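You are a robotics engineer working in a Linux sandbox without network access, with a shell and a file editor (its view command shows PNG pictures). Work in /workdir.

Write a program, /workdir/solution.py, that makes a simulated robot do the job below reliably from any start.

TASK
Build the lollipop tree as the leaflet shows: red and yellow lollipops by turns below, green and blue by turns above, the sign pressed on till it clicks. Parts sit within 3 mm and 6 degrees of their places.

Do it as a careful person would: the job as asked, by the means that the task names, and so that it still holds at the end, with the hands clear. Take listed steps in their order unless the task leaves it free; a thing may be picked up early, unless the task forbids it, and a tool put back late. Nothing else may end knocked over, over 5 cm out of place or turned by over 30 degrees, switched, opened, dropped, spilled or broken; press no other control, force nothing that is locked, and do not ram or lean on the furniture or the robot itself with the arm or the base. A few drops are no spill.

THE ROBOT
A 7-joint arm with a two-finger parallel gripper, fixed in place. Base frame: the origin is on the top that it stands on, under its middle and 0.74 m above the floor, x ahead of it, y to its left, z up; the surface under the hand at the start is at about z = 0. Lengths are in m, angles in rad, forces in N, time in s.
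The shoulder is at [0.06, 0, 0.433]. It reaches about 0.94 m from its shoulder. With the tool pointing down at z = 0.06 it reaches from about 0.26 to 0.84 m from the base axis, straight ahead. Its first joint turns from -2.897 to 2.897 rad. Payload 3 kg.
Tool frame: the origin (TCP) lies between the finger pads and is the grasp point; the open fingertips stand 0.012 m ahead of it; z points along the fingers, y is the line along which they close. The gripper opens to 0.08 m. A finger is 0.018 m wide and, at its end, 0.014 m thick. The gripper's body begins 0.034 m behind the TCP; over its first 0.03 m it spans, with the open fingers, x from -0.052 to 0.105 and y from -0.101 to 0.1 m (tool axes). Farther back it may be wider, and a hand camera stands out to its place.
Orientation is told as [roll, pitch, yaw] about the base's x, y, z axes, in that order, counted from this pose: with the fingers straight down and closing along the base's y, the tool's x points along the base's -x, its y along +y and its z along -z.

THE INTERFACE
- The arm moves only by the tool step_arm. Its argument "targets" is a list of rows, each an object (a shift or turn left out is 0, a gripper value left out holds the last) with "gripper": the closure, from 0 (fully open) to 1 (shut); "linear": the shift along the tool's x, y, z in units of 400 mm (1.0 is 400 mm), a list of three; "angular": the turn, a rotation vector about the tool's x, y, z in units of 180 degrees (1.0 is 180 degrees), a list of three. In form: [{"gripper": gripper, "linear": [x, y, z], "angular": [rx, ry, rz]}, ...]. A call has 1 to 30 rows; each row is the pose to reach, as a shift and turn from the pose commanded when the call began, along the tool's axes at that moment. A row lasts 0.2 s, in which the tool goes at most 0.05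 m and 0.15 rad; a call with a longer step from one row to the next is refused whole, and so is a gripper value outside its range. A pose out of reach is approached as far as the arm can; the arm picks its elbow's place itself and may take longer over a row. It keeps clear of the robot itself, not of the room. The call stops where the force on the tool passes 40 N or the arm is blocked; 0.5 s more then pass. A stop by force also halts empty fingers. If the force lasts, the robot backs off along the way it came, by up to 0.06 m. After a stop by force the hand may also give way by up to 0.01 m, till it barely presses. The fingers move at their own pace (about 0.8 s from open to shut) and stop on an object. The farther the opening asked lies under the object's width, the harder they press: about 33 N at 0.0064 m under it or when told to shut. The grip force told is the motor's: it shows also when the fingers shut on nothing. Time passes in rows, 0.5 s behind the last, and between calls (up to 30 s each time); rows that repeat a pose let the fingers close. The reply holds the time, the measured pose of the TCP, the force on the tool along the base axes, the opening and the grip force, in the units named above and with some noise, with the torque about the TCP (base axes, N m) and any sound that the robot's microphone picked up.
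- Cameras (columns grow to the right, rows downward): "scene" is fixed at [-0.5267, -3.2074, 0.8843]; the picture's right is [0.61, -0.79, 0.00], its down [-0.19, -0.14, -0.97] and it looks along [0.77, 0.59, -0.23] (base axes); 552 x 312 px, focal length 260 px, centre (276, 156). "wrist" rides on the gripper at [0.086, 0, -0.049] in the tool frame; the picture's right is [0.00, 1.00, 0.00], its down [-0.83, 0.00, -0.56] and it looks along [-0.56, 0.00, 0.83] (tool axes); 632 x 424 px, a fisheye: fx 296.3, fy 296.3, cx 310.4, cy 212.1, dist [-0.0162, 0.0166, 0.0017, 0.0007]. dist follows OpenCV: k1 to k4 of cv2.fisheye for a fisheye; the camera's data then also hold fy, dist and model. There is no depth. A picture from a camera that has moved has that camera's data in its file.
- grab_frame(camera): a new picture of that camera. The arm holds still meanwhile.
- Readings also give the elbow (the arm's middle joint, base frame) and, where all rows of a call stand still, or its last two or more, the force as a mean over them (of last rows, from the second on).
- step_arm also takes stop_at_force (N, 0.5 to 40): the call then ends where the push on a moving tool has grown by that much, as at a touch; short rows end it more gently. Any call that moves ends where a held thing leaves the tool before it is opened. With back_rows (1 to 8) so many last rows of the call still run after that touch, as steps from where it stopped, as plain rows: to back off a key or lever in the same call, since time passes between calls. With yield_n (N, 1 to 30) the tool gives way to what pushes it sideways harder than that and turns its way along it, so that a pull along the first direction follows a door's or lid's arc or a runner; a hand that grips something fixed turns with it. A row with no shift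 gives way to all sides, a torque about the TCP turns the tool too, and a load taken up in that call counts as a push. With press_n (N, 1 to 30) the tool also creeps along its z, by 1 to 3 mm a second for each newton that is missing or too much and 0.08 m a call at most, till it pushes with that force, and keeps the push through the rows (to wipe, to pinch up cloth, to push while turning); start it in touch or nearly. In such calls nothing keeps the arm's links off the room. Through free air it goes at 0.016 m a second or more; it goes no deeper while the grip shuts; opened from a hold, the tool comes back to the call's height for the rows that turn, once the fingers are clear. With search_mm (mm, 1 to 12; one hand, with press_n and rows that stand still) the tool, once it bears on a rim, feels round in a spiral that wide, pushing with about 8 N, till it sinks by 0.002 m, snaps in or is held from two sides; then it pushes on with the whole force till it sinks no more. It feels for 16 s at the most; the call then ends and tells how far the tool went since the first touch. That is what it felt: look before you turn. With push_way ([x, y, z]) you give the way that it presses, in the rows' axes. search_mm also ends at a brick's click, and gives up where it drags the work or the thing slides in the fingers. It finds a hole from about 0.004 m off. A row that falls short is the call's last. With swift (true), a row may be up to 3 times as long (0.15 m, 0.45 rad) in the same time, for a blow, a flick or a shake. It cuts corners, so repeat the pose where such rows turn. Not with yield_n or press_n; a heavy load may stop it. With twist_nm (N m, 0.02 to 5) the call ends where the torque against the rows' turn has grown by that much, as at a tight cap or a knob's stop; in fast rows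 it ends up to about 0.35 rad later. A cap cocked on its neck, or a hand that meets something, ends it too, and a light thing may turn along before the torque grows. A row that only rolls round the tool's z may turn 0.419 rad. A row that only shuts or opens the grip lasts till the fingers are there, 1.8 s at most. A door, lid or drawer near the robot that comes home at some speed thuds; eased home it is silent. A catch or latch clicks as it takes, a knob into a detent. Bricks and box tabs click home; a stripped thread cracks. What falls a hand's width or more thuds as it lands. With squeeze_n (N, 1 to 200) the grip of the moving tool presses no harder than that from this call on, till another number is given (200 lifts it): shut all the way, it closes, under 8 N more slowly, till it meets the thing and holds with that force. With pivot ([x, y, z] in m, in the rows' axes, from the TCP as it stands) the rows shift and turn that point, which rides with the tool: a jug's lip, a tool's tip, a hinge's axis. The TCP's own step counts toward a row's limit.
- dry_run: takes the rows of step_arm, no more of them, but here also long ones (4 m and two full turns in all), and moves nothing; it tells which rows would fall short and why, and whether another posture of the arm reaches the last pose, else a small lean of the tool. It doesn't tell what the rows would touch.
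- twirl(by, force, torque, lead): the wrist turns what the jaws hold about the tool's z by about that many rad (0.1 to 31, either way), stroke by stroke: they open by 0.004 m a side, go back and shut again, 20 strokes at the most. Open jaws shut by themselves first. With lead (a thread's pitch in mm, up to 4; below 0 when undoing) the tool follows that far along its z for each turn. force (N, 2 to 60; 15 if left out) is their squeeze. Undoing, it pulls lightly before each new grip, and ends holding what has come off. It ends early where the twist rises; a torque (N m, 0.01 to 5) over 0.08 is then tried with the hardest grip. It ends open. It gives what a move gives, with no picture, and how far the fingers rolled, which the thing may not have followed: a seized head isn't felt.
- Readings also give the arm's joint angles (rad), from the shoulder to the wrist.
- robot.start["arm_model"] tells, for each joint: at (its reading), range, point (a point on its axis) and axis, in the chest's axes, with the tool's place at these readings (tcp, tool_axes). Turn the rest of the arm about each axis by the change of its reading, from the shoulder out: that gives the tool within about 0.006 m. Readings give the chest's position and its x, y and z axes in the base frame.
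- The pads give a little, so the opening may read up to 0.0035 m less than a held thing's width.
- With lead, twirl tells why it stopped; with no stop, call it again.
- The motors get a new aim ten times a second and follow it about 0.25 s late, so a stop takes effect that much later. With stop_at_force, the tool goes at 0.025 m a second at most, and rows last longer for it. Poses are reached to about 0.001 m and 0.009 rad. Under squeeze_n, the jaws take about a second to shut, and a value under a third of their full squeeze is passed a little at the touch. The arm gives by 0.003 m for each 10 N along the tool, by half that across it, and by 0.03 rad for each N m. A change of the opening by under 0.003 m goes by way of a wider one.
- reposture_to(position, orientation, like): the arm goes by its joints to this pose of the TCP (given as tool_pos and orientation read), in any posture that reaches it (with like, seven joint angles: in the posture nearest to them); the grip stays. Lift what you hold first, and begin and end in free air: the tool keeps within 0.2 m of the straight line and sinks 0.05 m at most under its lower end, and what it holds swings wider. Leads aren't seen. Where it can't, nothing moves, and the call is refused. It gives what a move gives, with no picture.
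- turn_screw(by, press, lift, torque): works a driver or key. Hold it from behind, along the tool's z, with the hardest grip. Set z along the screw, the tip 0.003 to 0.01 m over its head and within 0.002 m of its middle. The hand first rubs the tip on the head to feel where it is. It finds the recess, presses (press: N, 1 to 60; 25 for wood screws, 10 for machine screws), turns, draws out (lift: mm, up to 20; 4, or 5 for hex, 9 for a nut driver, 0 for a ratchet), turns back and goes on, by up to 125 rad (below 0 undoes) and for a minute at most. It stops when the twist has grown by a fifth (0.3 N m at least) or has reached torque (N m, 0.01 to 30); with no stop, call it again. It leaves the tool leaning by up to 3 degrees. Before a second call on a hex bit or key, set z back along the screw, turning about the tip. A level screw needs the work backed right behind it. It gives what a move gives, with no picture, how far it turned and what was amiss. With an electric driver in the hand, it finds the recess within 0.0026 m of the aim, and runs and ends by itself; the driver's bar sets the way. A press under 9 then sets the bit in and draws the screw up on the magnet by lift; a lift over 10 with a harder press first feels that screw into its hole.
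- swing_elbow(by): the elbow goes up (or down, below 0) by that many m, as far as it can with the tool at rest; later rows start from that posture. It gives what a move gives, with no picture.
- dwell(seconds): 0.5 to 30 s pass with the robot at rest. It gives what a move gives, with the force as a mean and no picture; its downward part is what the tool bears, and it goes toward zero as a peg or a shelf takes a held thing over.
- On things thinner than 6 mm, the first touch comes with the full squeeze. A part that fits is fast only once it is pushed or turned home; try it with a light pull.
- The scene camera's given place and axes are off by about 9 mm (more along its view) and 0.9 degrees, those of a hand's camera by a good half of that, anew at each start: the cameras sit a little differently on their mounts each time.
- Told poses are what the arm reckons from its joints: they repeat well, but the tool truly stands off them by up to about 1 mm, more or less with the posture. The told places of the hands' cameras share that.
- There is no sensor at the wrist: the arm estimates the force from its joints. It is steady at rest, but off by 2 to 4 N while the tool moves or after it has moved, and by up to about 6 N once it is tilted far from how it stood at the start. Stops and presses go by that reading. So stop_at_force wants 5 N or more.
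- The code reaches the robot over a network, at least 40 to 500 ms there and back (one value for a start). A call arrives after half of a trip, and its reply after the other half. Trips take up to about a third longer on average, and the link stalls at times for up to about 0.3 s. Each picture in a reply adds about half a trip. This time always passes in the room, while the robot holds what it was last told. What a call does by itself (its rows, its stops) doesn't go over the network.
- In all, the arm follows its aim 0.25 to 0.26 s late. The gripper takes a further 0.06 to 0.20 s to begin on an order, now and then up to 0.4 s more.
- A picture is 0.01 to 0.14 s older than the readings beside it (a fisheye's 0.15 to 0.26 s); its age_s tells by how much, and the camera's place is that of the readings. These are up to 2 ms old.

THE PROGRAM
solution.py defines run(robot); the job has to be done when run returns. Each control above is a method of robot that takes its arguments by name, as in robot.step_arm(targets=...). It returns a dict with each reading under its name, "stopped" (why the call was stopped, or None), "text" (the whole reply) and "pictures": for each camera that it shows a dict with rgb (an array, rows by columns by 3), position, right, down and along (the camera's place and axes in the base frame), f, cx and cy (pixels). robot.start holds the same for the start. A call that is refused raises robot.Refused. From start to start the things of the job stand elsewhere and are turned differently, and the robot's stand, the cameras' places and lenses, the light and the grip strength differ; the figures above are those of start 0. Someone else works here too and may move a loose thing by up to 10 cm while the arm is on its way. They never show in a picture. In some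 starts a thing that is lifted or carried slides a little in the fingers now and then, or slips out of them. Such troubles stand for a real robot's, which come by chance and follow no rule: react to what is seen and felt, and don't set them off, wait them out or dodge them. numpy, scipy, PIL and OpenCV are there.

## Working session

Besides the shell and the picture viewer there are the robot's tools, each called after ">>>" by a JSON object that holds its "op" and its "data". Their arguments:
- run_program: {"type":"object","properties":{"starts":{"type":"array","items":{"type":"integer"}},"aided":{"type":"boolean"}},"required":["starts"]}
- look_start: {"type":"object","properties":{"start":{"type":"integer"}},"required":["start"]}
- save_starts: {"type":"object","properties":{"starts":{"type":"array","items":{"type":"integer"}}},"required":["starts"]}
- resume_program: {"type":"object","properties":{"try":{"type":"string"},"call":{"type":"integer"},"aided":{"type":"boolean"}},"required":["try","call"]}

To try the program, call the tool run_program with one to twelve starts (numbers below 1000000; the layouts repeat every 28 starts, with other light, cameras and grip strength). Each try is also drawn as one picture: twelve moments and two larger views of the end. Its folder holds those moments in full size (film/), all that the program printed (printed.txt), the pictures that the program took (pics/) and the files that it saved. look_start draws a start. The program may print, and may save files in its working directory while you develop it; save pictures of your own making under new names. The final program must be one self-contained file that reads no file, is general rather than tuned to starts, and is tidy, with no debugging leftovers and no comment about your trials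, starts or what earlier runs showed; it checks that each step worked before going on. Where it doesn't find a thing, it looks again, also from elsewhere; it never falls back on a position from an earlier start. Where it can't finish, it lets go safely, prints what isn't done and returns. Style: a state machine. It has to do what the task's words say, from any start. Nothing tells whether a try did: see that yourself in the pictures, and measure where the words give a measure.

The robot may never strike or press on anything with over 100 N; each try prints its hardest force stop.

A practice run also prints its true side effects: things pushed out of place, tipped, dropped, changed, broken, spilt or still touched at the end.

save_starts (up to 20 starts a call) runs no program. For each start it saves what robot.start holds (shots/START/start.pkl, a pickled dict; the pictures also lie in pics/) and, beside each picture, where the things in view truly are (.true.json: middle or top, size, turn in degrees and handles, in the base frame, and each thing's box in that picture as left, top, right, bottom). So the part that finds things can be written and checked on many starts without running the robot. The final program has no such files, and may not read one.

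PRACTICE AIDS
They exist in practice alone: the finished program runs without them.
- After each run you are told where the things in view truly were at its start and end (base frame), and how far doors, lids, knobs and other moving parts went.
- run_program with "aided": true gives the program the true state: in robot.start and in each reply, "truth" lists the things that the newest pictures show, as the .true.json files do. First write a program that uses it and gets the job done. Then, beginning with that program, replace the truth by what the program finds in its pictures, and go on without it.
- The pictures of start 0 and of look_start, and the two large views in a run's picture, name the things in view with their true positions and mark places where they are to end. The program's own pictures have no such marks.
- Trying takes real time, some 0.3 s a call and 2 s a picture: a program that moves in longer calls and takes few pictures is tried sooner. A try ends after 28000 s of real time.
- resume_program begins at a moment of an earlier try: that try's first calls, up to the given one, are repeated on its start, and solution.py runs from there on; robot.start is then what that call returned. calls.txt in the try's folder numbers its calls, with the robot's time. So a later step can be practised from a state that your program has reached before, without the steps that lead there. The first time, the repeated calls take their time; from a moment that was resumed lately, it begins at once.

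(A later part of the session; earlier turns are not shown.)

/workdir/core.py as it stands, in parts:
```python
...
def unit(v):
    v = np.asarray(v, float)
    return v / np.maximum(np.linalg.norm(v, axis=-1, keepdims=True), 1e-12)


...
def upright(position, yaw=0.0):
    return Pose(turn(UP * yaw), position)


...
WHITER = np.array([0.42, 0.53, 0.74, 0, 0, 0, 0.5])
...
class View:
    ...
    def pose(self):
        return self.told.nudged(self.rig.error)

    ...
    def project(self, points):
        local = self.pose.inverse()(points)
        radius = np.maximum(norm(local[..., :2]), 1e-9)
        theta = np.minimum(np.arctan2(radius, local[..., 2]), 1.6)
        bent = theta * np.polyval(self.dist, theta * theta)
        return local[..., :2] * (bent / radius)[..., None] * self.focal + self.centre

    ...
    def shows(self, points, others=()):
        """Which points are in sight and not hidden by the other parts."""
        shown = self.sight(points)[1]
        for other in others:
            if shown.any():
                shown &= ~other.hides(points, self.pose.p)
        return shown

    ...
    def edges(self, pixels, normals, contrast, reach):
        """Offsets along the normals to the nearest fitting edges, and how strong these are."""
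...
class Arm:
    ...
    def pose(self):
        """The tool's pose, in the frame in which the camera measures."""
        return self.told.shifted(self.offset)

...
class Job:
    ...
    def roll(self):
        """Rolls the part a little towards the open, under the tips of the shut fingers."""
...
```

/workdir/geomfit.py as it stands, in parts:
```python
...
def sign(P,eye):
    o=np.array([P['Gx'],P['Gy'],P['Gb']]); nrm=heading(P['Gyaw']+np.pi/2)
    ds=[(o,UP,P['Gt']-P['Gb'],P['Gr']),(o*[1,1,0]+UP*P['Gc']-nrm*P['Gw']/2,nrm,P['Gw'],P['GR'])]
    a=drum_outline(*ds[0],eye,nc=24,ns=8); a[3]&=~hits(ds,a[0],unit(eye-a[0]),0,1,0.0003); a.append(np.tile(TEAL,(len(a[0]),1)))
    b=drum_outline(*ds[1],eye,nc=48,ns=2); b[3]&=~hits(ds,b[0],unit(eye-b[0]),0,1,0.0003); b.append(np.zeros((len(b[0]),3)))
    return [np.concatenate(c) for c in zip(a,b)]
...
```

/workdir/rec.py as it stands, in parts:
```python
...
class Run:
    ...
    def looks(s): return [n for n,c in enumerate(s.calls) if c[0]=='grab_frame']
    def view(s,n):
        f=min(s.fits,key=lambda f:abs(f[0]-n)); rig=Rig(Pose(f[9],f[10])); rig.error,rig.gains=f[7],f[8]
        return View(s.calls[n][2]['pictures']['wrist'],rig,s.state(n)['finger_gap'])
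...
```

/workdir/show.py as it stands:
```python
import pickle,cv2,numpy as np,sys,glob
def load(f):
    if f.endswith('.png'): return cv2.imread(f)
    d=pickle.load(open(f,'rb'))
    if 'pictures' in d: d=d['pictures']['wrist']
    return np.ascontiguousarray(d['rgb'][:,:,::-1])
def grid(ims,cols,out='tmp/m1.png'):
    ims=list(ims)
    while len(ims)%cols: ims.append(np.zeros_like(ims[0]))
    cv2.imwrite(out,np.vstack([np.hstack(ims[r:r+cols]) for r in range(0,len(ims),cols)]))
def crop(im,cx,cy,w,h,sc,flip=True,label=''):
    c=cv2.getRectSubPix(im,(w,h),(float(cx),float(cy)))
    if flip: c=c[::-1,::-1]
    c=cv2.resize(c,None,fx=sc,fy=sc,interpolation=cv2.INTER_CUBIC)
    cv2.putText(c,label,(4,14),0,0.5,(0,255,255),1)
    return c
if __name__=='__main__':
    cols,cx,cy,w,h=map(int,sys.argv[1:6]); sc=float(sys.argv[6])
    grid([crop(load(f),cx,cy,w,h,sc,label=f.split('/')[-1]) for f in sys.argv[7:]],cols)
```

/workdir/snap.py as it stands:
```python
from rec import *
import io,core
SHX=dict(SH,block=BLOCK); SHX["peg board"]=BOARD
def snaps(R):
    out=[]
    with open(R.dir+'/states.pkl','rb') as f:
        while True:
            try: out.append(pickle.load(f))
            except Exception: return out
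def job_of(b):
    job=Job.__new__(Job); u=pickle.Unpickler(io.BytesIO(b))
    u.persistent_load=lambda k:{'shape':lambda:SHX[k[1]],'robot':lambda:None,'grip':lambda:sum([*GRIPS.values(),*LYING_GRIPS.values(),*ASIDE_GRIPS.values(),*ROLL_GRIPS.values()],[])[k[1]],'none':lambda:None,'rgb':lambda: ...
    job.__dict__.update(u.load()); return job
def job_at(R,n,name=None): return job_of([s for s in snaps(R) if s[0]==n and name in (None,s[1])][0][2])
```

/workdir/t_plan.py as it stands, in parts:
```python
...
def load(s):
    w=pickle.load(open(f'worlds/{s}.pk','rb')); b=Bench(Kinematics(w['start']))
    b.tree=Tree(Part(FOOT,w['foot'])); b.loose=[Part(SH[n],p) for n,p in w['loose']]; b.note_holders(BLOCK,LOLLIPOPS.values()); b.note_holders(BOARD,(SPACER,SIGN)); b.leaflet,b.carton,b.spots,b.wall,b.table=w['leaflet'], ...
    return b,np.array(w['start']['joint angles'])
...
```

```bash
cd /workdir && python3 t_rep.py 026s9 | cut -c1-230 | head -40; python3 - <<'E'
import json,glob
for n in (0,9,3):
    for f in glob.glob(f'shots/{n}/**/*.true.json',recursive=True)[:1]:
        d=json.load(open(f))
        T=d if isinstance(d,list) else d.get('things',d)
        for t in T:
            if 'lollipop'!=t['name'][-8:]: print(n,{k:v for k,v in t.items() if k!='box'})
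E
```

```text
[33] stock 16 [] TRUE []
[33] large tier [286.9, 52.4, -0.0]  ( 0.7 (-0.35 0.0)) 0.78
[60] ok
[60] spacer [821.3, 32.4, 12.0]  ( 2.09 (0.0 0.0)) 0.25
[70] grasp DROP spacer [820.4, 31.5, 131.7] 0
[70] grasp SETBACK The spacer was not lifted. | the held thing left the tool
[111] stock 15 [] TRUE []
[111] spacer [820.5, 32.6, 12.0]  ( 0.0 (0.25 0.0)) 0.0
[126] align DROP spacer [477.2, 133.5, 270.3] 0
[126] align SETBACK The hand did not get through. | the held thing left the tool
[158] stock 14 [] TRUE []
[158] small tier [666.2, -3.2, 0.0]  ( 0.7 (0.0 0.0)) 0.04
[182] ok
[182] sign [889.1, 13.1, 12.0]  ( 0.0 (0.45 0.0)) 0.36
[207] ok
[207] yellow lollipop [738.3, 278.1, 89.0] (large tier 4.0) ( 1.92 (-0.3 0.0)) 0.33
[217] grasp DROP yellow lollipop [737.0, 277.0, 182.7] 0
[217] grasp SETBACK The yellow lollipop was not lifted. | the held thing left the tool
[258] stock 11 [] TRUE ['lollipop[534, 334, 10]t81']
[258] yellow lollipop [756.6, 210.7, 89.0] (large tier 4.0) ( 5.06 (0.0 0.0)) 0.32
[271] gauge DROP yellow lollipop [730.9, 147.6, 193.0] 4
[271] gauge SETBACK The part has left the fingers. | the held thing left the tool
[312] stock 11 ['yel[694, 153, 16]t81'] TRUE ['lollipop[722, 135, 10]t81', 'lollipop[534, 334, 10]t81']
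[312] yellow lollipop [693.6, 153.0, 16.2] aside ( 4.19 (1.55 0.7)) 1.54
[325] lay_down
[366] stock 11 ['yel[653, 14, 17]t82'] TRUE ['lollipop[686, 14, 10]t81', 'lollipop[534, 334, 10]t81']
[366] yellow lollipop [652.8, 13.7, 17.1] (large tier 4.0) ( 4.54 (0.7 0.3)) 1.69
[403] ok
[403] red lollipop [714.2, 232.8, 89.0] (large tier 5.0) ( 5.76 (0.0 0.0)) 0.32
[417] gauge DROP red lollipop [721.3, 132.5, 190.2] 0
[417] gauge SETBACK The part has left the fingers. | the held thing left the tool
[460] stock 11 ['red[752, 52, 17]t81', 'yel[569, 334, 15]t77'] TRUE ['lollipop[534, 334, 10]t81', 'lollipop[742, 84, 10]t81']
[460] red lollipop [752.0, 52.0, 17.3] (large tier 5.0) ( 4.89 (0.6 0.0)) 0.87
[460] approach SETBACK The red lollipop is not where it was. |
[505] stock 10 ['red[752, 52, 16]t83'] TRUE ['lollipop[534, 334, 10]t81', 'lollipop[742, 84, 10]t81']
[505] red lollipop [751.7, 51.6, 16.2] (large tier 5.0) ( 4.89 (1.0 0.3)) 1.4
[534] ok
[534] red lollipop [823.2, 232.2, 89.0] (large tier 3.0) ( 3.49 (-0.2 0.0)) 0.55
[549] carry DROP red lollipop [402.9, 216.3, 221.4] 0
[549] carry SETBACK The way to the tree was cut short. | the held thing left the tool
0 {'name': 'tree foot', 'centre': [0.492, 0.076, 0.093], 'size': [0.144, 0.144, 0.185], 'yaw': 13.0, 'tilt': 0, 'foot_top_z': [0.0, 0.185]}
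0 {'name': 'large tier', 'centre': [0.262, 0.004, 0.017], 'size': [0.138, 0.138, 0.034], 'yaw': -18.0, 'tilt': 0, 'foot_top_z': [0.0, 0.034]}
0 {'name': 'small tier', 'centre': [0.665, -0.045, 0.017], 'size': [0.096, 0.096, 0.034], 'yaw': -10.0, 'tilt': 0, 'foot_top_z': [0.0, 0.034]}
0 {'name': 'spacer tube', 'centre': [0.839, -0.059, 0.034], 'size': [0.022, 0.022, 0.044], 'yaw': 2.0, 'tilt': 0, 'foot_top_z': [0.012, 0.056]}
9 {'name': 'tree foot', 'centre': [0.474, 0.133, 0.093], 'size': [0.144, 0.144, 0.185], 'yaw': -9.0, 'tilt': 0, 'foot_top_z': [0.0, 0.185]}
9 {'name': 'large tier', 'centre': [0.286, 0.052, 0.017], 'size': [0.138, 0.138, 0.034], 'yaw': 4.0, 'tilt': 0, 'foot_top_z': [0.0, 0.034]}
9 {'name': 'small tier', 'centre': [0.665, -0.003, 0.017], 'size': [0.096, 0.096, 0.034], 'yaw': 23.0, 'tilt': 0, 'foot_top_z': [0.0, 0.034]}
9 {'name': 'spacer tube', 'centre': [0.819, 0.032, 0.034], 'size': [0.022, 0.022, 0.044], 'yaw': -16.0, 'tilt': 0, 'foot_top_z': [0.012, 0.056]}
3 {'name': 'tree foot', 'centre': [0.548, -0.159, 0.093], 'size': [0.144, 0.144, 0.185], 'yaw': 117.0, 'tilt': 0, 'foot_top_z': [0.0, 0.185]}
3 {'name': 'large tier', 'centre': [0.75, -0.266, 0.017], 'size': [0.138, 0.138, 0.034], 'yaw': 129.0, 'tilt': 0, 'foot_top_z': [0.0, 0.034]}
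3 {'name': 'small tier', 'centre': [0.44, 0.028, 0.017], 'size': [0.096, 0.096, 0.034], 'yaw': 149.0, 'tilt': 0, 'foot_top_z': [0.0, 0.034]}
3 {'name': 'spacer tube', 'centre': [0.398, 0.154, 0.034], 'size': [0.022, 0.022, 0.044], 'yaw': 129.0, 'tilt': 0, 'foot_top_z': [0.012, 0.056]}
3 {'name': 'swirl sign', 'centre': [0.353, 0.208, 0.051], 'size': [0.056, 0.019, 0.078], 'yaw': -171.0, 'tilt': 0, 'foot_top_z': [0.012, 0.09]}
3 {'name': 'peg board', 'centre': [0.376, 0.181, 0.013], 'size': [0.14, 0.06, 0.026], 'yaw': 129.0, 'tilt': 0, 'foot_top_z': [0.0, 0.026]}
3 {'name': 'lollipop block', 'centre': [0.229, -0.06, 0.015], 'size': [0.144, 0.096, 0.03], 'yaw': 108.0, 'tilt': 0, 'foot_top_z': [0.0, 0.03]}
```

```bash
cd /workdir && python3 - <<'E'
from snap import *
R=Run('026s9')
seen={}
for n in R.looks():
    for t in R.calls[n][2].get('truth',[]):
        if 'lollipop'!=t['name'][-8:] and t['name'] not in seen: seen[t['name']]=1; print(n,t)
L=[(n,t['box']) for n in R.looks() for t in R.calls[n][2].get('truth',[]) if 'leaflet' in t['name']]
L.sort(key=lambda e:-(e[1][2]-e[1][0])*(e[1][3]-e[1][1])); print(L[:30])
print([ (n,np.round(R.view(n).pose.p,2).tolist()) for n in R.looks() if n>560][:60])
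E
```

```text
1 {'name': 'tree foot', 'centre': [0.474, 0.133, 0.093], 'size': [0.144, 0.144, 0.185], 'yaw': -9.0, 'tilt': 0, 'foot_top_z': [0.0, 0.185]}
1 {'name': 'large tier', 'centre': [0.286, 0.052, 0.017], 'size': [0.138, 0.138, 0.034], 'yaw': 4.0, 'tilt': 0, 'foot_top_z': [0.0, 0.034]}
1 {'name': 'small tier', 'centre': [0.665, -0.003, 0.017], 'size': [0.096, 0.096, 0.034], 'yaw': 23.0, 'tilt': 0, 'foot_top_z': [0.0, 0.034]}
1 {'name': 'spacer tube', 'centre': [0.819, 0.032, 0.034], 'size': [0.022, 0.022, 0.044], 'yaw': -16.0, 'tilt': 0, 'foot_top_z': [0.012, 0.056]}
[]
[(561, [0.43, 0.27, 0.49]), (564, [0.34, 0.09, 0.49]), (567, [0.52, -0.01, 0.49]), (570, [0.62, 0.17, 0.49]), (573, [0.58, 0.16, 0.39]), (576, [0.51, 0.03, 0.39]), (579, [0.37, 0.1, 0.39]), (582, [0.44, 0.23, 0.39]), (587, [0.21, 0.25, 0.28]), (589, [0.22, 0.25, 0.19]), (591, [0.21, 0.25, 0.16]), (595, [0.21, 0.25, 0.28]), (602, [0.32, 0.24, 0.24]), (606, [0.43, 0.27, 0.49]), (609, [0.33, 0.09, 0.49]), (612, [0.52, -0.01, 0.49]), (615, [0.62, 0.17, 0.49]), (618, [0.58, 0.16, 0.39]), (621, [0.51, 0.03, 0.39]), (624, [0.37, 0.1, 0.39]), (627, [0.44, 0.24, 0.39]), (633, [0.3, 0.26, 0.28]), (635, [0.29, 0.26, 0.19]), (637, [0.29, 0.26, 0.16]), (641, [0.29, 0.26, 0.28]), (653, [0.42, 0.21, 0.27]), (657, [0.49, 0.22, 0.39]), (660, [0.34, 0.23, 0.39]), (663, [0.34, 0.38, 0.39]), (666, [0.43, 0.27, 0.49]), (669, [0.33, 0.09, 0.49]), (672, [0.52, -0.01, 0.49]), (675, [0.62, 0.17, 0.49]), (678, [0.58, 0.16, 0.38]), (681, [0.51, 0.03, 0.39]), (684, [0.37, 0.1, 0.39]), (687, [0.44, 0.23, 0.39]), (692, [0.22, 0.21, 0.28]), (694, [0.22, 0.22, 0.19]), (696, [0.22, 0.22, 0.16]), (700, [0.21, 0.21, 0.28]), (705, [0.65, -0.02, 0.25]), (708, [0.45, -0.07, 0.23]), (710, [0.44, -0.06, 0.19]), (713, [0.45, -0.05, 0.16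]), (716, [0.44, -0.07, 0.23]), (723, [0.37, 0.2, 0.28]), (725, [0.36, 0.2, 0.19]), (727, [0.37, 0.2, 0.16]), (734, [0.37, 0.2, 0.21]), (739, [0.43, 0.27, 0.49]), (742, [0.33, 0.09, 0.49]), (745, [0.52, -0.01, 0.49]), (748, [0.62, 0.18, 0.49]), (751, [0.58, 0.16, 0.39]), (754, [0.51, 0.03, 0.39]), (757, [0.37, 0.1, 0.39]), (760, [0.44, 0.24, 0.39]), (766, [0.2, 0.16, 0.24]), (768, [0.19, 0.16, 0.16])]
```

```bash
cd /workdir && python3 rec.py 026s9 2 1.25 - 739r 751r 663r 757r; ls runs/026_start9 runs/026_start9/film | head -40; cat runs/026_start9/calls.txt | head -3
```

```text
runs/026_start9:
calls.txt
film
film.png
fits.pkl
log.txt
pics
printed.txt
rec.pkl
solution.py
states.pkl

runs/026_start9/film:
00_0s.png
01_56s.png
02_96s.png
03_136s.png
04_214s.png
05_307s.png
06_471s.png
07_686s.png
08_979s.png
09_1157s.png
10_1349s.png
11_1526s.png
1 0.1 s grab_frame
2 1.3 s reposture_to
3 3.0 s reposture_to
```

View /workdir/tmp/m1.png

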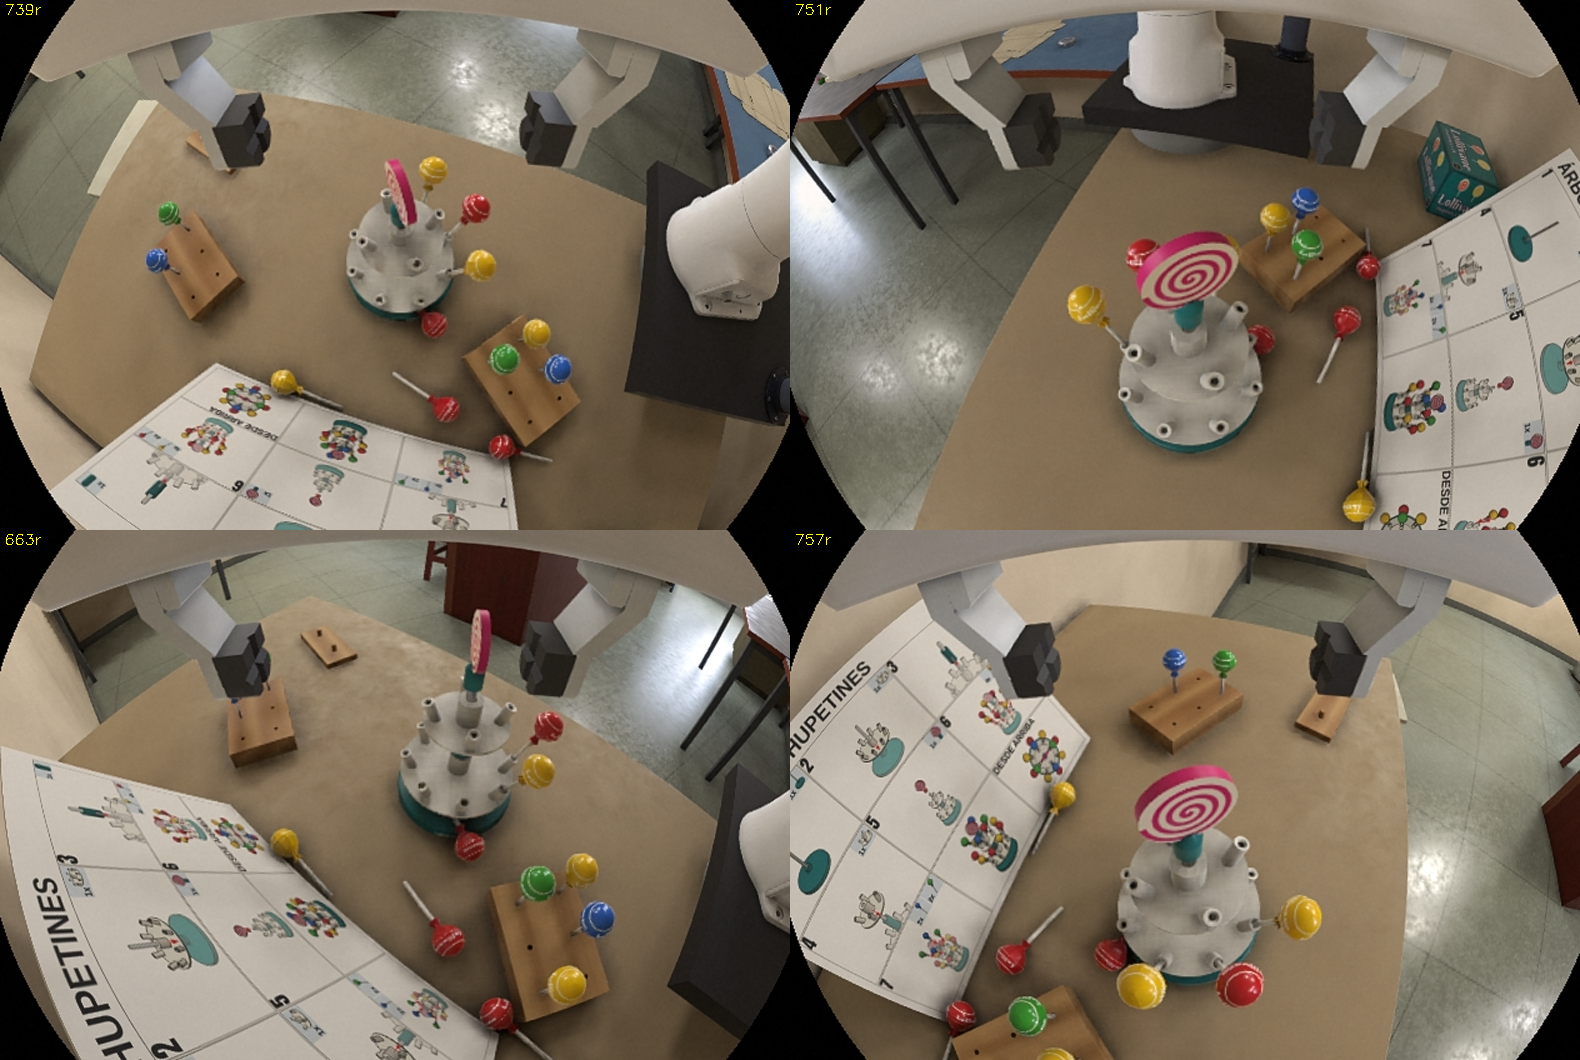

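```bash
cd /workdir && cat harness.py; cat t_slips.py | head -30; cat src/10_geometry.py
```

```text
# ================= DEV HARNESS
import pickle as _pk, time as _tm, sys as _sys, traceback as _tb
class _Rec:
    def __init__(s, robot):
        s._r, s.start, s.Refused, s.n, s.clock = robot, robot.start, robot.Refused, 0, 0
        s.f = open('rec.pkl', 'wb'); _pk.dump(('start', {}, robot.start), s.f)
    def __getattr__(s, name):
        def f(**kw):
            s.n += 1
            try: r = getattr(s._r, name)(**kw)
            except s.Refused as e:
                _pk.dump((name, kw, str(e)), s.f); _log('   REFUSED', name, e); raise
            _pk.dump((name, kw, r), s.f); s.f.flush()
            if r.get('stopped') or r.get('heard'): _log('   call', s.n, name, 'stopped:', (r.get('stopped') or '')[:60], 'heard:', r.get('heard'), r.get('contact_force'))
            s.clock = r.get('clock', getattr(s, 'clock', 0))
            return r
        return f
_LOG = None
def _log(*a):
    print(*a, file=_LOG or _sys.stdout, flush=True)
def _f(p): return np.round(np.array(p) * 1000, 1).tolist()
_print = print
def _instrument(rec):
    g = globals()
    def wrap_state(name):
        fn = getattr(Job, name)
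        def w(self, *a, **k):
            t = _tm.time(); n = rec.n
            _log(f'[{n}] t={getattr(rec, "clock", 0):.0f} {name}', self.part.shape.name if self.part else '')
            _SNAP[n] = (name, _dumps(self)); _pk.dump((n, name, _SNAP[n][1]), _SF); _SF.flush()
            try: r = fn(self, *a, **k)
            except Setback as e: _log('   SETBACK', e, '|', (self.arm.stopped or '')[:70]); raise
            if name in ('choose', 'carry') and r.__name__ in ('approach', 'align'): _log('   route', self.part.shape.name, _f(self.part.pose.p), _fmt(self.socket), _fmt(self.route.choice), round(self.route.cost, 2), np.round(self.route.posture, 2), f'{_tm.time() - t:.1f}s')
            if name == 'take_stock': b = self.bench; _log('   loose', [(p.shape.name[:6] + '!' * p.astray, _f(p.pose.p)) for p in b.loose], 'foot', _f(b.tree.stack[0].pose.p), 'err', _f(self.arm.rig.error), 'stack', [round(np.degrees(p.pose.yaw)) for p in b.tree.stack], 'filled', len(b.tree.filled), 'leaflet', len(b.leaflet), 'spots', len(b.spots), f'{_tm.time() - t:.1f}s')
            return r
        w.__name__ = name; setattr(Job, name, w)
    for name in _STATES: 
        if hasattr(Job, name): wrap_state(name)
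    bf = g['best_fit']
    def best_fit(shape, poses, views, *a, **k):
        p, s = bf(shape, poses, views, *a, **k)
        if len(views) <= 3:
            d = poses[0].inverse() @ p.pose; held = views[0].told is views[0].rig.seat
            _log(f'   fit@{rec.n} {"held " * held}{shape.name} x{len(poses)} score {s:.2f} shift', _f(p.pose.p - poses[0].p), 'turn', np.round(np.degrees(turn_of(d.R)), 1).tolist())
        if True:
            _FITS.append((rec.n, shape.name + '*' * (views[0].told is views[0].rig.seat), p.pose.R, p.pose.p, poses[0].R, poses[0].p, s, views[0].rig.error, views[0].rig.gains, views[0].rig.seat.R, views[0].rig.seat.p))
        return p, s
    g['best_fit'] = best_fit
    def after(owner, name, show):
        fn = getattr(owner, name) if owner else g[name]
        def w(*a, **k):
            r = fn(*a, **k); _log('   ' + name, show(r, *a)); return r
        setattr(owner, name, w) if owner else g.__setitem__(name, w)
    after(None, 'has_moved', lambda r, *a: r)
    after(None, 'gauged', lambda r, load, *a: r and _f(r.pose(r.shape.box[0, 0] * UP) - load.pose(r.shape.box[0, 0] * UP)))
    after(None, 'along_streak', lambda r, *a: round(float(r[1]), 2))
    after(Job, 'push', lambda r, *a: round(r * 1000, 1))
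    after(Tree, 'twist', lambda r, *a: round(np.degrees(r), 1))
    after(Bench, 'travel', lambda r, *a: r and [round(float(p.p[2]), 2) for p in a[0].kinematics.poses(np.array(r))])
    sp = g['support']
    def support(part, *a, **k):
        r = sp(part, *a, **k)
        if part.shape is POLE_END: _log('   pole', r)
        return r
    g['support'] = support
def _fmt(c):
    if isinstance(c, tuple): return '(' + ' '.join(_fmt(x) for x in c) + ')'
    return c if isinstance(c, str) else c.name if isinstance(c, Shape) else '' if c is None or isinstance(c, Grip) else str(round(float(c), 2))
_FITS = []; _SNAP = {}; _SF = None
import io as _io
_SH = {s.name: s for s in [FOOT, LARGE_TIER, SMALL_TIER, SPACER, SIGN, BLOCK, BOARD, *LOLLIPOPS.values()]}
_GR = sum([*GRIPS.values(), *LYING_GRIPS.values(), *ASIDE_GRIPS.values(), *ROLL_GRIPS.values()], [])
def _dumps(job):
    f = _io.BytesIO(); p = _pk.Pickler(f)
    def pid(o):
        if isinstance(o, Shape): return ('shape', o.name)
        if isinstance(o, Grip): return ('grip', _GR.index(o))
        if isinstance(o, _Rec): return ('robot',)
        if isinstance(o, View) and o is not job.load_view: return ('none',)
        if job.load_view is not None and (o is job.load_view.light): return ('none',)
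        if job.load_view is not None and (o is job.load_view.rgb): return ('rgb', o.astype(np.uint8).tobytes(), o.shape)
        if isinstance(o, type) and o.__name__ in globals() and globals()[o.__name__] is o: return ('class', o.__name__)
        if o is job: return ('job',)
    p.persistent_id = pid; p.dump(job.__dict__); return f.getvalue()
def _loads(b, rec):
    job = Job.__new__(Job); u = _pk.Unpickler(_io.BytesIO(b))
    u.persistent_load = lambda k: {'shape': lambda: _SH[k[1]], 'robot': lambda: rec, 'grip': lambda: _GR[k[1]], 'none': lambda: None, 'rgb': lambda: np.frombuffer(k[1], np.uint8).reshape(k[2]).astype(np.float32), 'class': lambda: globals()[k[1]], 'job': lambda: job}[k[0]]()
    job.__dict__.update(u.load()); return job
def _snaps(run):
    out = []
    with open(f'/workdir/runs/{run}/states.pkl', 'rb') as f:
        while True:
            try: out.append(_pk.load(f))
            except Exception: return out
def _resume(rec, run, n, name=None):
    n, name, b = [s for s in _snaps(run) if s[0] == n and name in (None, s[1])][0]
    job = _loads(b, rec); rec.n = n
    _pk.dump(('resumed', {}, (run, n)), rec.f)
    if 'experiment' in globals(): return experiment(job)
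    job.run(getattr(job, name))
_STATES = 'seek_foot survey search take_stock choose approach roll grasp replan gauge carry lay_down align thread press_on plant release check recover finish'.split()
_run = run
def run(robot):
    global _LOG, _SF
    _SF = open('states.pkl', 'wb')
    _LOG = open('log.txt', 'w')
    rec = _Rec(robot); _instrument(rec); t = _tm.time()
    try: _resume(rec, *_RESUME) if '_RESUME' in globals() else _run(rec)
    except Exception: _log(_tb.format_exc()); print(_tb.format_exc()[-600:])
    _pk.dump(_FITS, open('fits.pkl', 'wb'))
    print('calls', rec.n, 'clock', rec.clock, 'real', round(_tm.time() - t))
from rec import *
for d in sorted(glob.glob('runs/0[0-9][0-9]_start*')):
    if d<'runs/'+sys.argv[1] or not glob.glob(d+'/rec.pkl'): continue
    R=Run(d[5:]); t0=None; out=[]; k=0; held=0
    for n,(name,kw,r) in enumerate(R.calls):
        if not isinstance(r,dict) or 'finger_gap' not in r: continue
        grip=name=='step_arm' and 'gripper' in kw['targets'][0]
        if grip and kw['targets'][0]['gripper']==1 and r['finger_gap']>.004: t0,g,p0,k=r['clock'],r['finger_gap'],np.array(r['tool_pos']),k+1; prev=r; continue
        if t0 is None: continue
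        if grip: held+=r['clock']-t0; t0=None; continue
        if abs(r['finger_gap']-g)>.0009:
            out.append(f"   hold{k} call {n} {name[:4]} t+{prev['clock']-t0:.1f}..{r['clock']-t0:.1f} gap {g*1000:.1f}->{r['finger_gap']*1000:.1f} rise {prev['tool_pos'][2]-p0[2]:.3f}..{r['tool_pos'][2]-p0[2]:.3f} moved {norm((np.array(r['tool_pos'])-p0)[:2]):.2f} {r.get('heard')} {(r['stopped'] or '')[:22]}"); g=r['finger_gap']
            if g<.004: held+=r['clock']-t0; t0=None
        prev=r
    print(d,'holds',k,f'{held:.0f}s','grip',max(c[2].get('grip_force',0) for c in R.calls if isinstance(c[2],dict)),*out,sep='\n' if 0 else ' ') if not out else print(d,'holds',k,f'{held:.0f}s\n'+'\n'.join(out))
# ---------------------------------------------------------------- geometry

UP = np.array([0.0, 0.0, 1.0])
FLAT = np.array([1.0, 1.0, 0.0])
TOOL_DOWN = np.diag([-1.0, 1.0, -1.0])


def unit(v):
    v = np.asarray(v, float)
    return v / np.maximum(np.linalg.norm(v, axis=-1, keepdims=True), 1e-12)


def norm(v):
    return np.linalg.norm(v, axis=-1)


def wrap(angle, period=2 * np.pi):
    return (angle + period / 2) % period - period / 2


def turn(rotvec):
    return Rotation.from_rotvec(np.array(rotvec, float)).as_matrix()


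def turn_of(matrix):
    return Rotation.from_matrix(matrix).as_rotvec()


def heading(angle):
    angle = np.asarray(angle, float)
    return np.stack([np.cos(angle), np.sin(angle), np.zeros_like(angle)], -1)


def bearing(v):
    return np.arctan2(v[..., 1], v[..., 0])


def turn_onto(a, b):
    """The smallest rotation that takes direction a to direction b."""
    axis = np.cross(a, b)
    return turn(unit(axis) * np.arctan2(norm(axis), np.dot(a, b)))


class Pose:
    """A rigid frame: axes R and origin p."""

    def __init__(self, R=None, p=(0.0, 0.0, 0.0)):
        self.R = np.eye(3) if R is None else np.array(R, float)
        self.p = np.array(p, float)

    def __matmul__(self, other):
        return Pose(self.R @ other.R, self.R @ other.p + self.p)

    def __call__(self, points):
        return np.asarray(points, float) @ self.R.T + self.p

    def inverse(self):
        return Pose(self.R.T, -self.R.T @ self.p)

    def shifted(self, shift):
        return Pose(self.R, self.p + shift)

    def nudged(self, twist):
        """Shifted by twist[:3] and turned by twist[3:], both along its own axes."""
        return self @ Pose(turn(twist[3:]), twist[:3])

    def towards(self, other, share):
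        return Pose(self.R @ turn(share * turn_of(self.R.T @ other.R)), self.p + share * (other.p - self.p))

    def gap_to(self, other):
        return norm(other.p - self.p), norm(turn_of(self.R.T @ other.R))

    @property
    def axis(self):
        return self.R[:, 2]

    @property
    def yaw(self):
        return bearing(self.R[:, 0])


def upright(position, yaw=0.0):
    return Pose(turn(UP * yaw), position)


def tool_axes(yaw, pitch=0.0, roll=0.0):
    """Tool axes with the camera facing the heading yaw; pitch swings the fingers that way."""
    return turn(UP * yaw) @ turn([roll, 0, 0]) @ turn([0, -pitch, 0]) @ TOOL_DOWN
```

```bash
cd /workdir && grep -h -c "" /dev/null; for d in runs/026_*; do echo $d; grep -h DROP $d/log.txt | awk '{print $2,$3}' | sed 's/\[.*//' | sort | uniq -c | tr '\n' ';'; echo; done; nproc; free -g | head -2; df -h /workdir | tail -1
```

```text
0
runs/026_start14
      4 red lollipop;      1 small tier;      2 yellow lollipop;
runs/026_start20
      4 red lollipop;      2 yellow lollipop;
runs/026_start27
      1 spacer ;
runs/026_start3
      1 red lollipop;      2 small tier;      2 yellow lollipop;
runs/026_start5
      1 small tier;      1 yellow lollipop;
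runs/026_start9
      4 red lollipop;      2 spacer ;      3 yellow lollipop;
2
               total        used        free      shared  buff/cache   available
Mem:               3           0           3           0           0           3
/dev/vda        252G   14G   68G  17% /
```

```bash
cd /workdir && python3 t_slips.py 018 2>&1 | cut -c1-170 | grep -v "holds 0" | head -70
```

```text
runs/018_start0 holds 4 66s grip 33.6
runs/018_start1 holds 4 65s grip 38.6
runs/018_start15 holds 3 46s
   hold3 call 91 step t+3.0..5.6 gap 25.2->0.0 rise 0.118..0.333 moved 0.00 thud stopped in row 7: the 
runs/018_start6 holds 16 344s grip 26.9
runs/019_start3 holds 2 54s grip 29.6
runs/019_start6 holds 2 44s grip 26.4
runs/020_start3 holds 9 574s
   hold6 call 271 repo t+111.3..113.6 gap 30.8->29.7 rise 0.489..0.236 moved 0.41 None 
   hold6 call 298 repo t+157.4..159.1 gap 29.7->0.0 rise 0.235..0.146 moved 0.41 thud the held thing left th
   hold7 call 343 repo t+6.8..9.8 gap 31.1->0.0 rise 0.148..0.175 moved 0.42 None the held thing left th
   hold9 call 524 repo t+106.1..111.1 gap 30.8->29.7 rise 0.369..0.369 moved 0.24 None 
runs/020_start6 holds 16 1766s grip 26.9
runs/021_start19 holds 16 867s grip 36.0
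runs/021_start3 holds 11 638s grip 29.8
runs/021_start4 holds 3 84s grip 44.7
runs/021_start6 holds 16 425s grip 26.7
runs/024_start30 holds 10 955s grip 38.8
runs/024_start32 holds 7 290s
   hold4 call 197 repo t+3.4..6.4 gap 7.6->0.0 rise 0.112..0.217 moved 0.42 thud, thud the held thing left th
runs/024_start33 holds 18 440s
   hold6 call 190 repo t+9.3..10.8 gap 31.0->30.0 rise 0.235..0.102 moved 0.41 None 
   hold12 call 407 step t+0.0..2.2 gap 30.1->0.0 rise 0.000..0.034 moved 0.00 None stopped in row 4: the 
   hold17 call 588 step t+2.0..3.4 gap 30.1->0.0 rise 0.035..0.120 moved 0.01 None 
runs/024_start35 holds 5 358s
   hold4 call 304 repo t+273.0..276.6 gap 7.5->0.0 rise 0.115..0.115 moved 0.20 thud the held thing left th
   hold5 call 352 step t+2.1..3.6 gap 17.9->0.0 rise 0.035..0.124 moved 0.00 None 
runs/025_start31 holds 1 23s grip 26.5
runs/025_start38 holds 16 406s grip 30.9
runs/025_start42 holds 1 27s grip 38.4
runs/025_start55 holds 12 414s
   hold10 call 499 repo t+40.1..42.8 gap 30.7->0.0 rise 0.178..0.179 moved 0.38 thud, thud the held thing left th
runs/026_start14 holds 20 374s
   hold1 call 46 step t+2.0..3.3 gap 25.5->0.0 rise 0.036..0.126 moved 0.00 thud 
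   hold15 call 580 step t+4.5..6.0 gap 30.8->43.0 rise 0.113..0.103 moved 0.03 thud 
   hold16 call 706 step t+9.9..11.6 gap 30.4->42.3 rise 0.129..0.123 moved 0.36 thud, thud 
runs/026_start20 holds 17 272s
   hold1 call 47 repo t+3.4..6.3 gap 25.7->0.0 rise 0.125..0.216 moved 0.16 thud the held thing left th
   hold6 call 199 step t+7.7..9.1 gap 30.6->42.7 rise 0.458..0.493 moved 0.16 thud, thud 
   hold14 call 677 step t+6.4..7.9 gap 31.5->43.3 rise 0.246..0.301 moved 0.00 thud 
   hold16 call 782 step t+23.3..25.3 gap 29.9->0.0 rise -0.033..-0.043 moved 0.58 None stopped in row 7: the 
runs/026_start27 holds 9 665s
   hold2 call 78 step t+6.0..7.9 gap 20.6->32.5 rise 0.147..0.166 moved 0.11 thud 
   hold9 call 769 repo t+3.6..7.5 gap 25.5->0.0 rise 0.125..0.194 moved 0.12 thud the held thing left th
runs/026_start3 holds 25 754s
   hold3 call 102 repo t+5.3..7.6 gap 25.5->0.0 rise 0.181..0.227 moved 0.20 thud the held thing left th
   hold9 call 340 step t+7.0..8.9 gap 30.1->42.0 rise 0.193..0.199 moved 0.18 thud, thud 
   hold13 call 657 repo t+80.7..83.9 gap 30.8->29.7 rise 0.377..0.377 moved 0.35 None 
   hold17 call 937 step t+0.0..2.1 gap 30.4->0.0 rise 0.000..0.034 moved 0.00 None 
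runs/026_start5 holds 9 177s
   hold8 call 332 step t+0.0..2.1 gap 30.1->27.5 rise 0.000..0.035 moved 0.00 None 
runs/026_start9 holds 18 268s
   hold7 call 275 step t+9.9..11.7 gap 30.9->42.9 rise 0.105..0.104 moved 0.08 thud 
   hold14 call 650 step t+12.3..14.0 gap 31.1->43.0 rise 0.144..0.141 moved 0.21 thud 
   hold17 call 732 step t+0.0..1.0 gap 22.7->0.0 rise 0.000..0.023 moved 0.00 None stopped in row 2: the 
```

```bash
cd /workdir && python3 - <<'E'
import json,glob
seen={}
for f in glob.glob('shots/*/**/*.true.json',recursive=True)+glob.glob('start0/**/*.true.json',recursive=True):
    d=json.load(open(f))
    T=d if isinstance(d,list) else d.get('things',d)
    for t in T: seen.setdefault(t['name'],[]).append((f.split('/')[1],t.get('centre'),t.get('size'),t.get('yaw')))
for k,v in seen.items(): print(k,len(v),v[:3])
from snap import *
for r in ('026s9','026s3','026s14','026s20','026s5','026s27'):
  R=Run(r); seen={}
  for n in R.looks():
    for t in R.calls[n][2].get('truth',[]):
        if t['name'] not in seen and t['name'] not in('large lollipop','tree foot','large tier','small tier','spacer tube','swirl sign','peg board','lollipop block'): seen[t['name']]=1; print(r,n,t)
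E
```

```text
tree foot 54 [('3', [0.548, -0.159, 0.093], [0.144, 0.144, 0.185], 117.0), ('3', [0.548, -0.159, 0.093], [0.144, 0.144, 0.185], 117.0), ('23', [0.527, -0.152, 0.093], [0.144, 0.144, 0.185], 149.0)]
large lollipop 618 [('3', [0.672, -0.448, 0.055], [0.032, 0.031, 0.1], 151.0), ('3', [0.252, -0.054, 0.055], [0.032, 0.031, 0.1], 148.0), ('3', [0.606, -0.469, 0.055], [0.032, 0.031, 0.1], -129.0)]
large tier 54 [('3', [0.75, -0.266, 0.017], [0.138, 0.138, 0.034], 129.0), ('3', [0.75, -0.266, 0.017], [0.138, 0.138, 0.034], 129.0), ('23', [0.713, -0.264, 0.017], [0.138, 0.138, 0.034], 119.0)]
small tier 54 [('3', [0.44, 0.028, 0.017], [0.096, 0.096, 0.034], 149.0), ('3', [0.44, 0.028, 0.017], [0.096, 0.096, 0.034], 149.0), ('23', [0.453, 0.015, 0.017], [0.096, 0.096, 0.034], 123.0)]
spacer tube 48 [('3', [0.398, 0.154, 0.034], [0.022, 0.022, 0.044], 129.0), ('3', [0.398, 0.154, 0.034], [0.022, 0.022, 0.044], 129.0), ('23', [0.376, 0.101, 0.034], [0.022, 0.022, 0.044], 123.0)]
swirl sign 16 [('3', [0.353, 0.208, 0.051], [0.056, 0.019, 0.078], -171.0), ('3', [0.353, 0.208, 0.051], [0.056, 0.019, 0.078], -171.0), ('26', [0.886, 0.034, 0.051], [0.056, 0.019, 0.078], 66.0)]
peg board 4 [('3', [0.376, 0.181, 0.013], [0.14, 0.06, 0.026], 129.0), ('3', [0.376, 0.181, 0.013], [0.14, 0.06, 0.026], 129.0), ('10', [0.133, 0.3, 0.013], [0.14, 0.06, 0.026], 158.0)]
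lollipop block 4 [('3', [0.229, -0.06, 0.015], [0.144, 0.096, 0.03], 108.0), ('3', [0.229, -0.06, 0.015], [0.144, 0.096, 0.03], 108.0), ('12', [0.68, 0.154, 0.015], [0.144, 0.096, 0.03], -7.0)]
leaflet 6 [('11', [0.645, 0.323, 0.133], [0.42, 0.193, 0.265], 9.0), ('11', [0.645, 0.323, 0.133], [0.42, 0.193, 0.265], 9.0), ('22', [0.621, 0.344, 0.133], [0.42, 0.193, 0.265], 10.0)]
026s3 27 {'name': 'leaflet', 'centre': [0.273, -0.422, 0.133], 'size': [0.42, 0.193, 0.265], 'yaw': 133.0, 'tilt': 0, 'foot_top_z': [0.0, 0.265]}
026s3 292 {'name': 'large lollipop carton', 'centre': [0.538, -0.749, 0.05], 'size': [0.15, 0.1, 0.1], 'yaw': 131.0, 'tilt': 0, 'foot_top_z': [0.0, 0.1]}
026s14 27 {'name': 'leaflet', 'centre': [0.314, -0.477, 0.133], 'size': [0.42, 0.193, 0.265], 'yaw': 136.0, 'tilt': 0, 'foot_top_z': [0.0, 0.265]}
026s14 249 {'name': 'large lollipop carton', 'centre': [0.538, -0.749, 0.05], 'size': [0.15, 0.1, 0.1], 'yaw': 131.0, 'tilt': 0, 'foot_top_z': [0.0, 0.1]}
026s20 22 {'name': 'leaflet', 'centre': [0.233, -0.362, 0.133], 'size': [0.42, 0.193, 0.265], 'yaw': 130.0, 'tilt': 0, 'foot_top_z': [0.0, 0.265]}
026s20 188 {'name': 'large lollipop carton', 'centre': [0.537, -0.75, 0.05], 'size': [0.15, 0.1, 0.1], 'yaw': 131.0, 'tilt': 0, 'foot_top_z': [0.0, 0.1]}
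026s5 50 {'name': 'leaflet', 'centre': [0.308, -0.459, 0.133], 'size': [0.42, 0.193, 0.265], 'yaw': 131.0, 'tilt': 0, 'foot_top_z': [0.0, 0.265]}
026s5 239 {'name': 'large lollipop carton', 'centre': [0.538, -0.749, 0.05], 'size': [0.15, 0.1, 0.1], 'yaw': 131.0, 'tilt': 0, 'foot_top_z': [0.0, 0.1]}
026s27 18 {'name': 'leaflet', 'centre': [0.472, 0.343, 0.133], 'size': [0.42, 0.193, 0.265], 'yaw': -1.0, 'tilt': 0, 'foot_top_z': [0.0, 0.265]}
```

```bash
cd /workdir && cp -r src src_bak_026 && cp core.py core_026.py && cat dev.py t_wood.py && cat > t_leaf0.py <<'E'
from snap import *
from scipy.optimize import minimize
out=[]
for r,c,yaw in (('026s27',(.472,.343),-1),('026s3',(.273,-.422),133),('026s20',(.233,-.362),130)):
    R=Run(r); F=upright((*c,0),np.radians(yaw)); V=[R.view(n) for n in R.looks()[:140]]
    def quad(x): return F(np.array([[-x[0]+x[5],x[1],x[2]],[x[0]+x[5],x[1],x[2]],[x[0]+x[5],x[3],x[4]],[-x[0]+x[5],x[3],x[4]]]))
    x0=np.array([.21,-.0965,0,.04,.265,0])
    s=np.linspace(0,1,25)[:,None]
    def pts(x):
        q=quad(x); return np.vstack([q[k]+s*(q[(k+1)%4]-q[k]) for k in range(4)]),q
    V=sorted(V,key=lambda v:-v.shows(pts(x0)[0]).sum())[:40:4]
    x=x0.copy()
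    for reach in (14,10,6,4,3,2):
        A=[];b=[];w=[]
        P,q=pts(x); T=np.repeat(unit(np.roll(q,-1,0)-q),25,0)
        for v in V:
            m=v.shows(P); px=v.project(P); al=v.project(P+1e-3*T)-px; N=unit(al)[:,::-1]*[1,-1]
            N*=np.sign(np.sum((v.project(P+1e-3*(P-q.mean(0)))-px)*N,1))[:,None]
            if not m.any(): continue
            o,st=v.edges(px[m],N[m],np.tile(WHITER*[1,1,1,1,1,1,0],(m.sum(),1)),reach)
            J=np.stack([np.sum((v.project(pts(x+1e-5*e)[0])-px)*N,1)/1e-5 for e in np.eye(6)],1)[m]
            A.append(J);b.append(o);w.append(np.clip(st/10,0,2))
        A,b,w=np.vstack(A),np.concatenate(b),np.concatenate(w); d=np.zeros(6)
        for sc in np.geomspace(reach,1,5):
            W=A.T*(w/(1+((b-A@d)/sc)**2)**1.5); d=np.linalg.solve(W@A+np.eye(6)*100,W@b)
        x+=d
    print(r,np.round(x*1000,1),'len',np.hypot(x[3]-x[1],x[4]-x[2]),'lean',np.degrees(np.arctan2(x[3]-x[1],x[4]-x[2])))
    for v in V[:2]:
        im=np.ascontiguousarray(v.rgb.astype(np.uint8))
        for p in v.project(pts(x)[0]): cv2.circle(im,tuple(int(round(a)) for a in p),1,(255,0,255),-1)
        out.append(im[...,::-1].copy())
show.grid(out,3)
E
python3 t_leaf0.py
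```

```text
import pickle,glob,json,numpy as np,cv2
import show
def truth_of(s):
    T={}
    for f in sorted(glob.glob(f'data/s{s}/*.pkl')):
        for t in pickle.load(open(f,'rb')).get('truth',[]): T[(t['name'],tuple(t['centre']))]=t
    return list(T.values())
STARTS=[0,1,3,6,10,11,15,18,21,27]
from core import *
def tool_of(d): return Pose(Rotation.from_euler('xyz',d['orientation']).as_matrix()@TOOL_DOWN,d['tool_pos'])
def load_views(pattern,rig=None):
    ds=[pickle.load(open(f,'rb')) for f in sorted(glob.glob(pattern))]
    if rig is None:
        seats=[tool_of(d).inverse()@told_pose(d['pictures']['wrist']) for d in ds]
        rig=Rig(Pose(Rotation.from_matrix([s.R for s in seats]).mean().as_matrix(),np.mean([s.p for s in seats],0)))
    vs=[View(d['pictures']['wrist'],rig,d['finger_gap']) for d in ds]
    for v,d in zip(vs,ds): v.d=d
    return vs
def draw(v,parts,others=(),sc=2,size=None):
    im=cv2.resize(v.rgb[:,:,::-1].astype(np.uint8),None,fx=sc,fy=sc,interpolation=cv2.INTER_CUBIC); allp=[]
    for p in parts:
        pts,n,_,_,off,s=match(v,p,2,[o for o in others if o is not p])
        for q,x,st in zip(v.project(pts),off,s):
            cv2.circle(im,tuple(np.round(q*sc+(sc-1)/2).astype(int)),1 if sc>2 else 0,(0,255,0) if abs(x)<1 and st>5 else (0,0,255) if st>5 else (255,0,255),-1); allp.append(q)
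    if size:
        c=(np.max(allp,0)+np.min(allp,0))/2*sc if allp else v.centre*sc
        return show.crop(im,c[0],c[1],size,size,1)
    return np.ascontiguousarray(im[::-1,::-1])
from snap import *
import time
def stock_views(R,k=0):
    S=snaps(R); ts=[s for s in S if s[1]=='take_stock']; n=ts[k][0]
    sv=[s[0] for s in S if s[1] in('survey','seek_foot') and s[0]<=n][-1]
    j=job_of(ts[k][2]); V=[R.view(i) for i in R.looks() if sv<i<=n]
    for v in V: v.rig=j.arm.rig
    return j,V
if __name__=='__main__':
    for r in sys.argv[1:]:
        R=Run(r); S=snaps(R); b=job_of([s for s in S if s[1]=='choose'][0][2]).bench; b.holders=[]; out=[]
        b.note_holders(BLOCK,LOLLIPOPS.values()); b.note_holders(BOARD,(SPACER,SIGN))
        for h in b.holders:
            d=[min(norm((p.pose.p-x)*FLAT) for p in b.loose) for x in h.pose(h.shape.core)]
            out.append(f'{h.shape.name} {h.pose.p.round(3).tolist()} {np.degrees(h.pose.yaw):.0f} {np.round(np.array(d)*1000).astype(int).tolist()}')
        print(r,len(b.loose),*out)
    print(len(BLOCK.beads),len(BOARD.beads),len(b.beads()))
026s27 [210.5 -96.1   4.9  54.5 266.    0.5] len 0.30131099911344783 lean 29.970762295896492
026s3 [210.7 -95.6   4.   55.4 266.2   2. ] len 0.3026209869269061 lean 29.92925068529316
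026s20 [210.3 -95.8   4.7  54.6 266.2  -0.6] len 0.3016147356911461 lean 29.903638135234324
```

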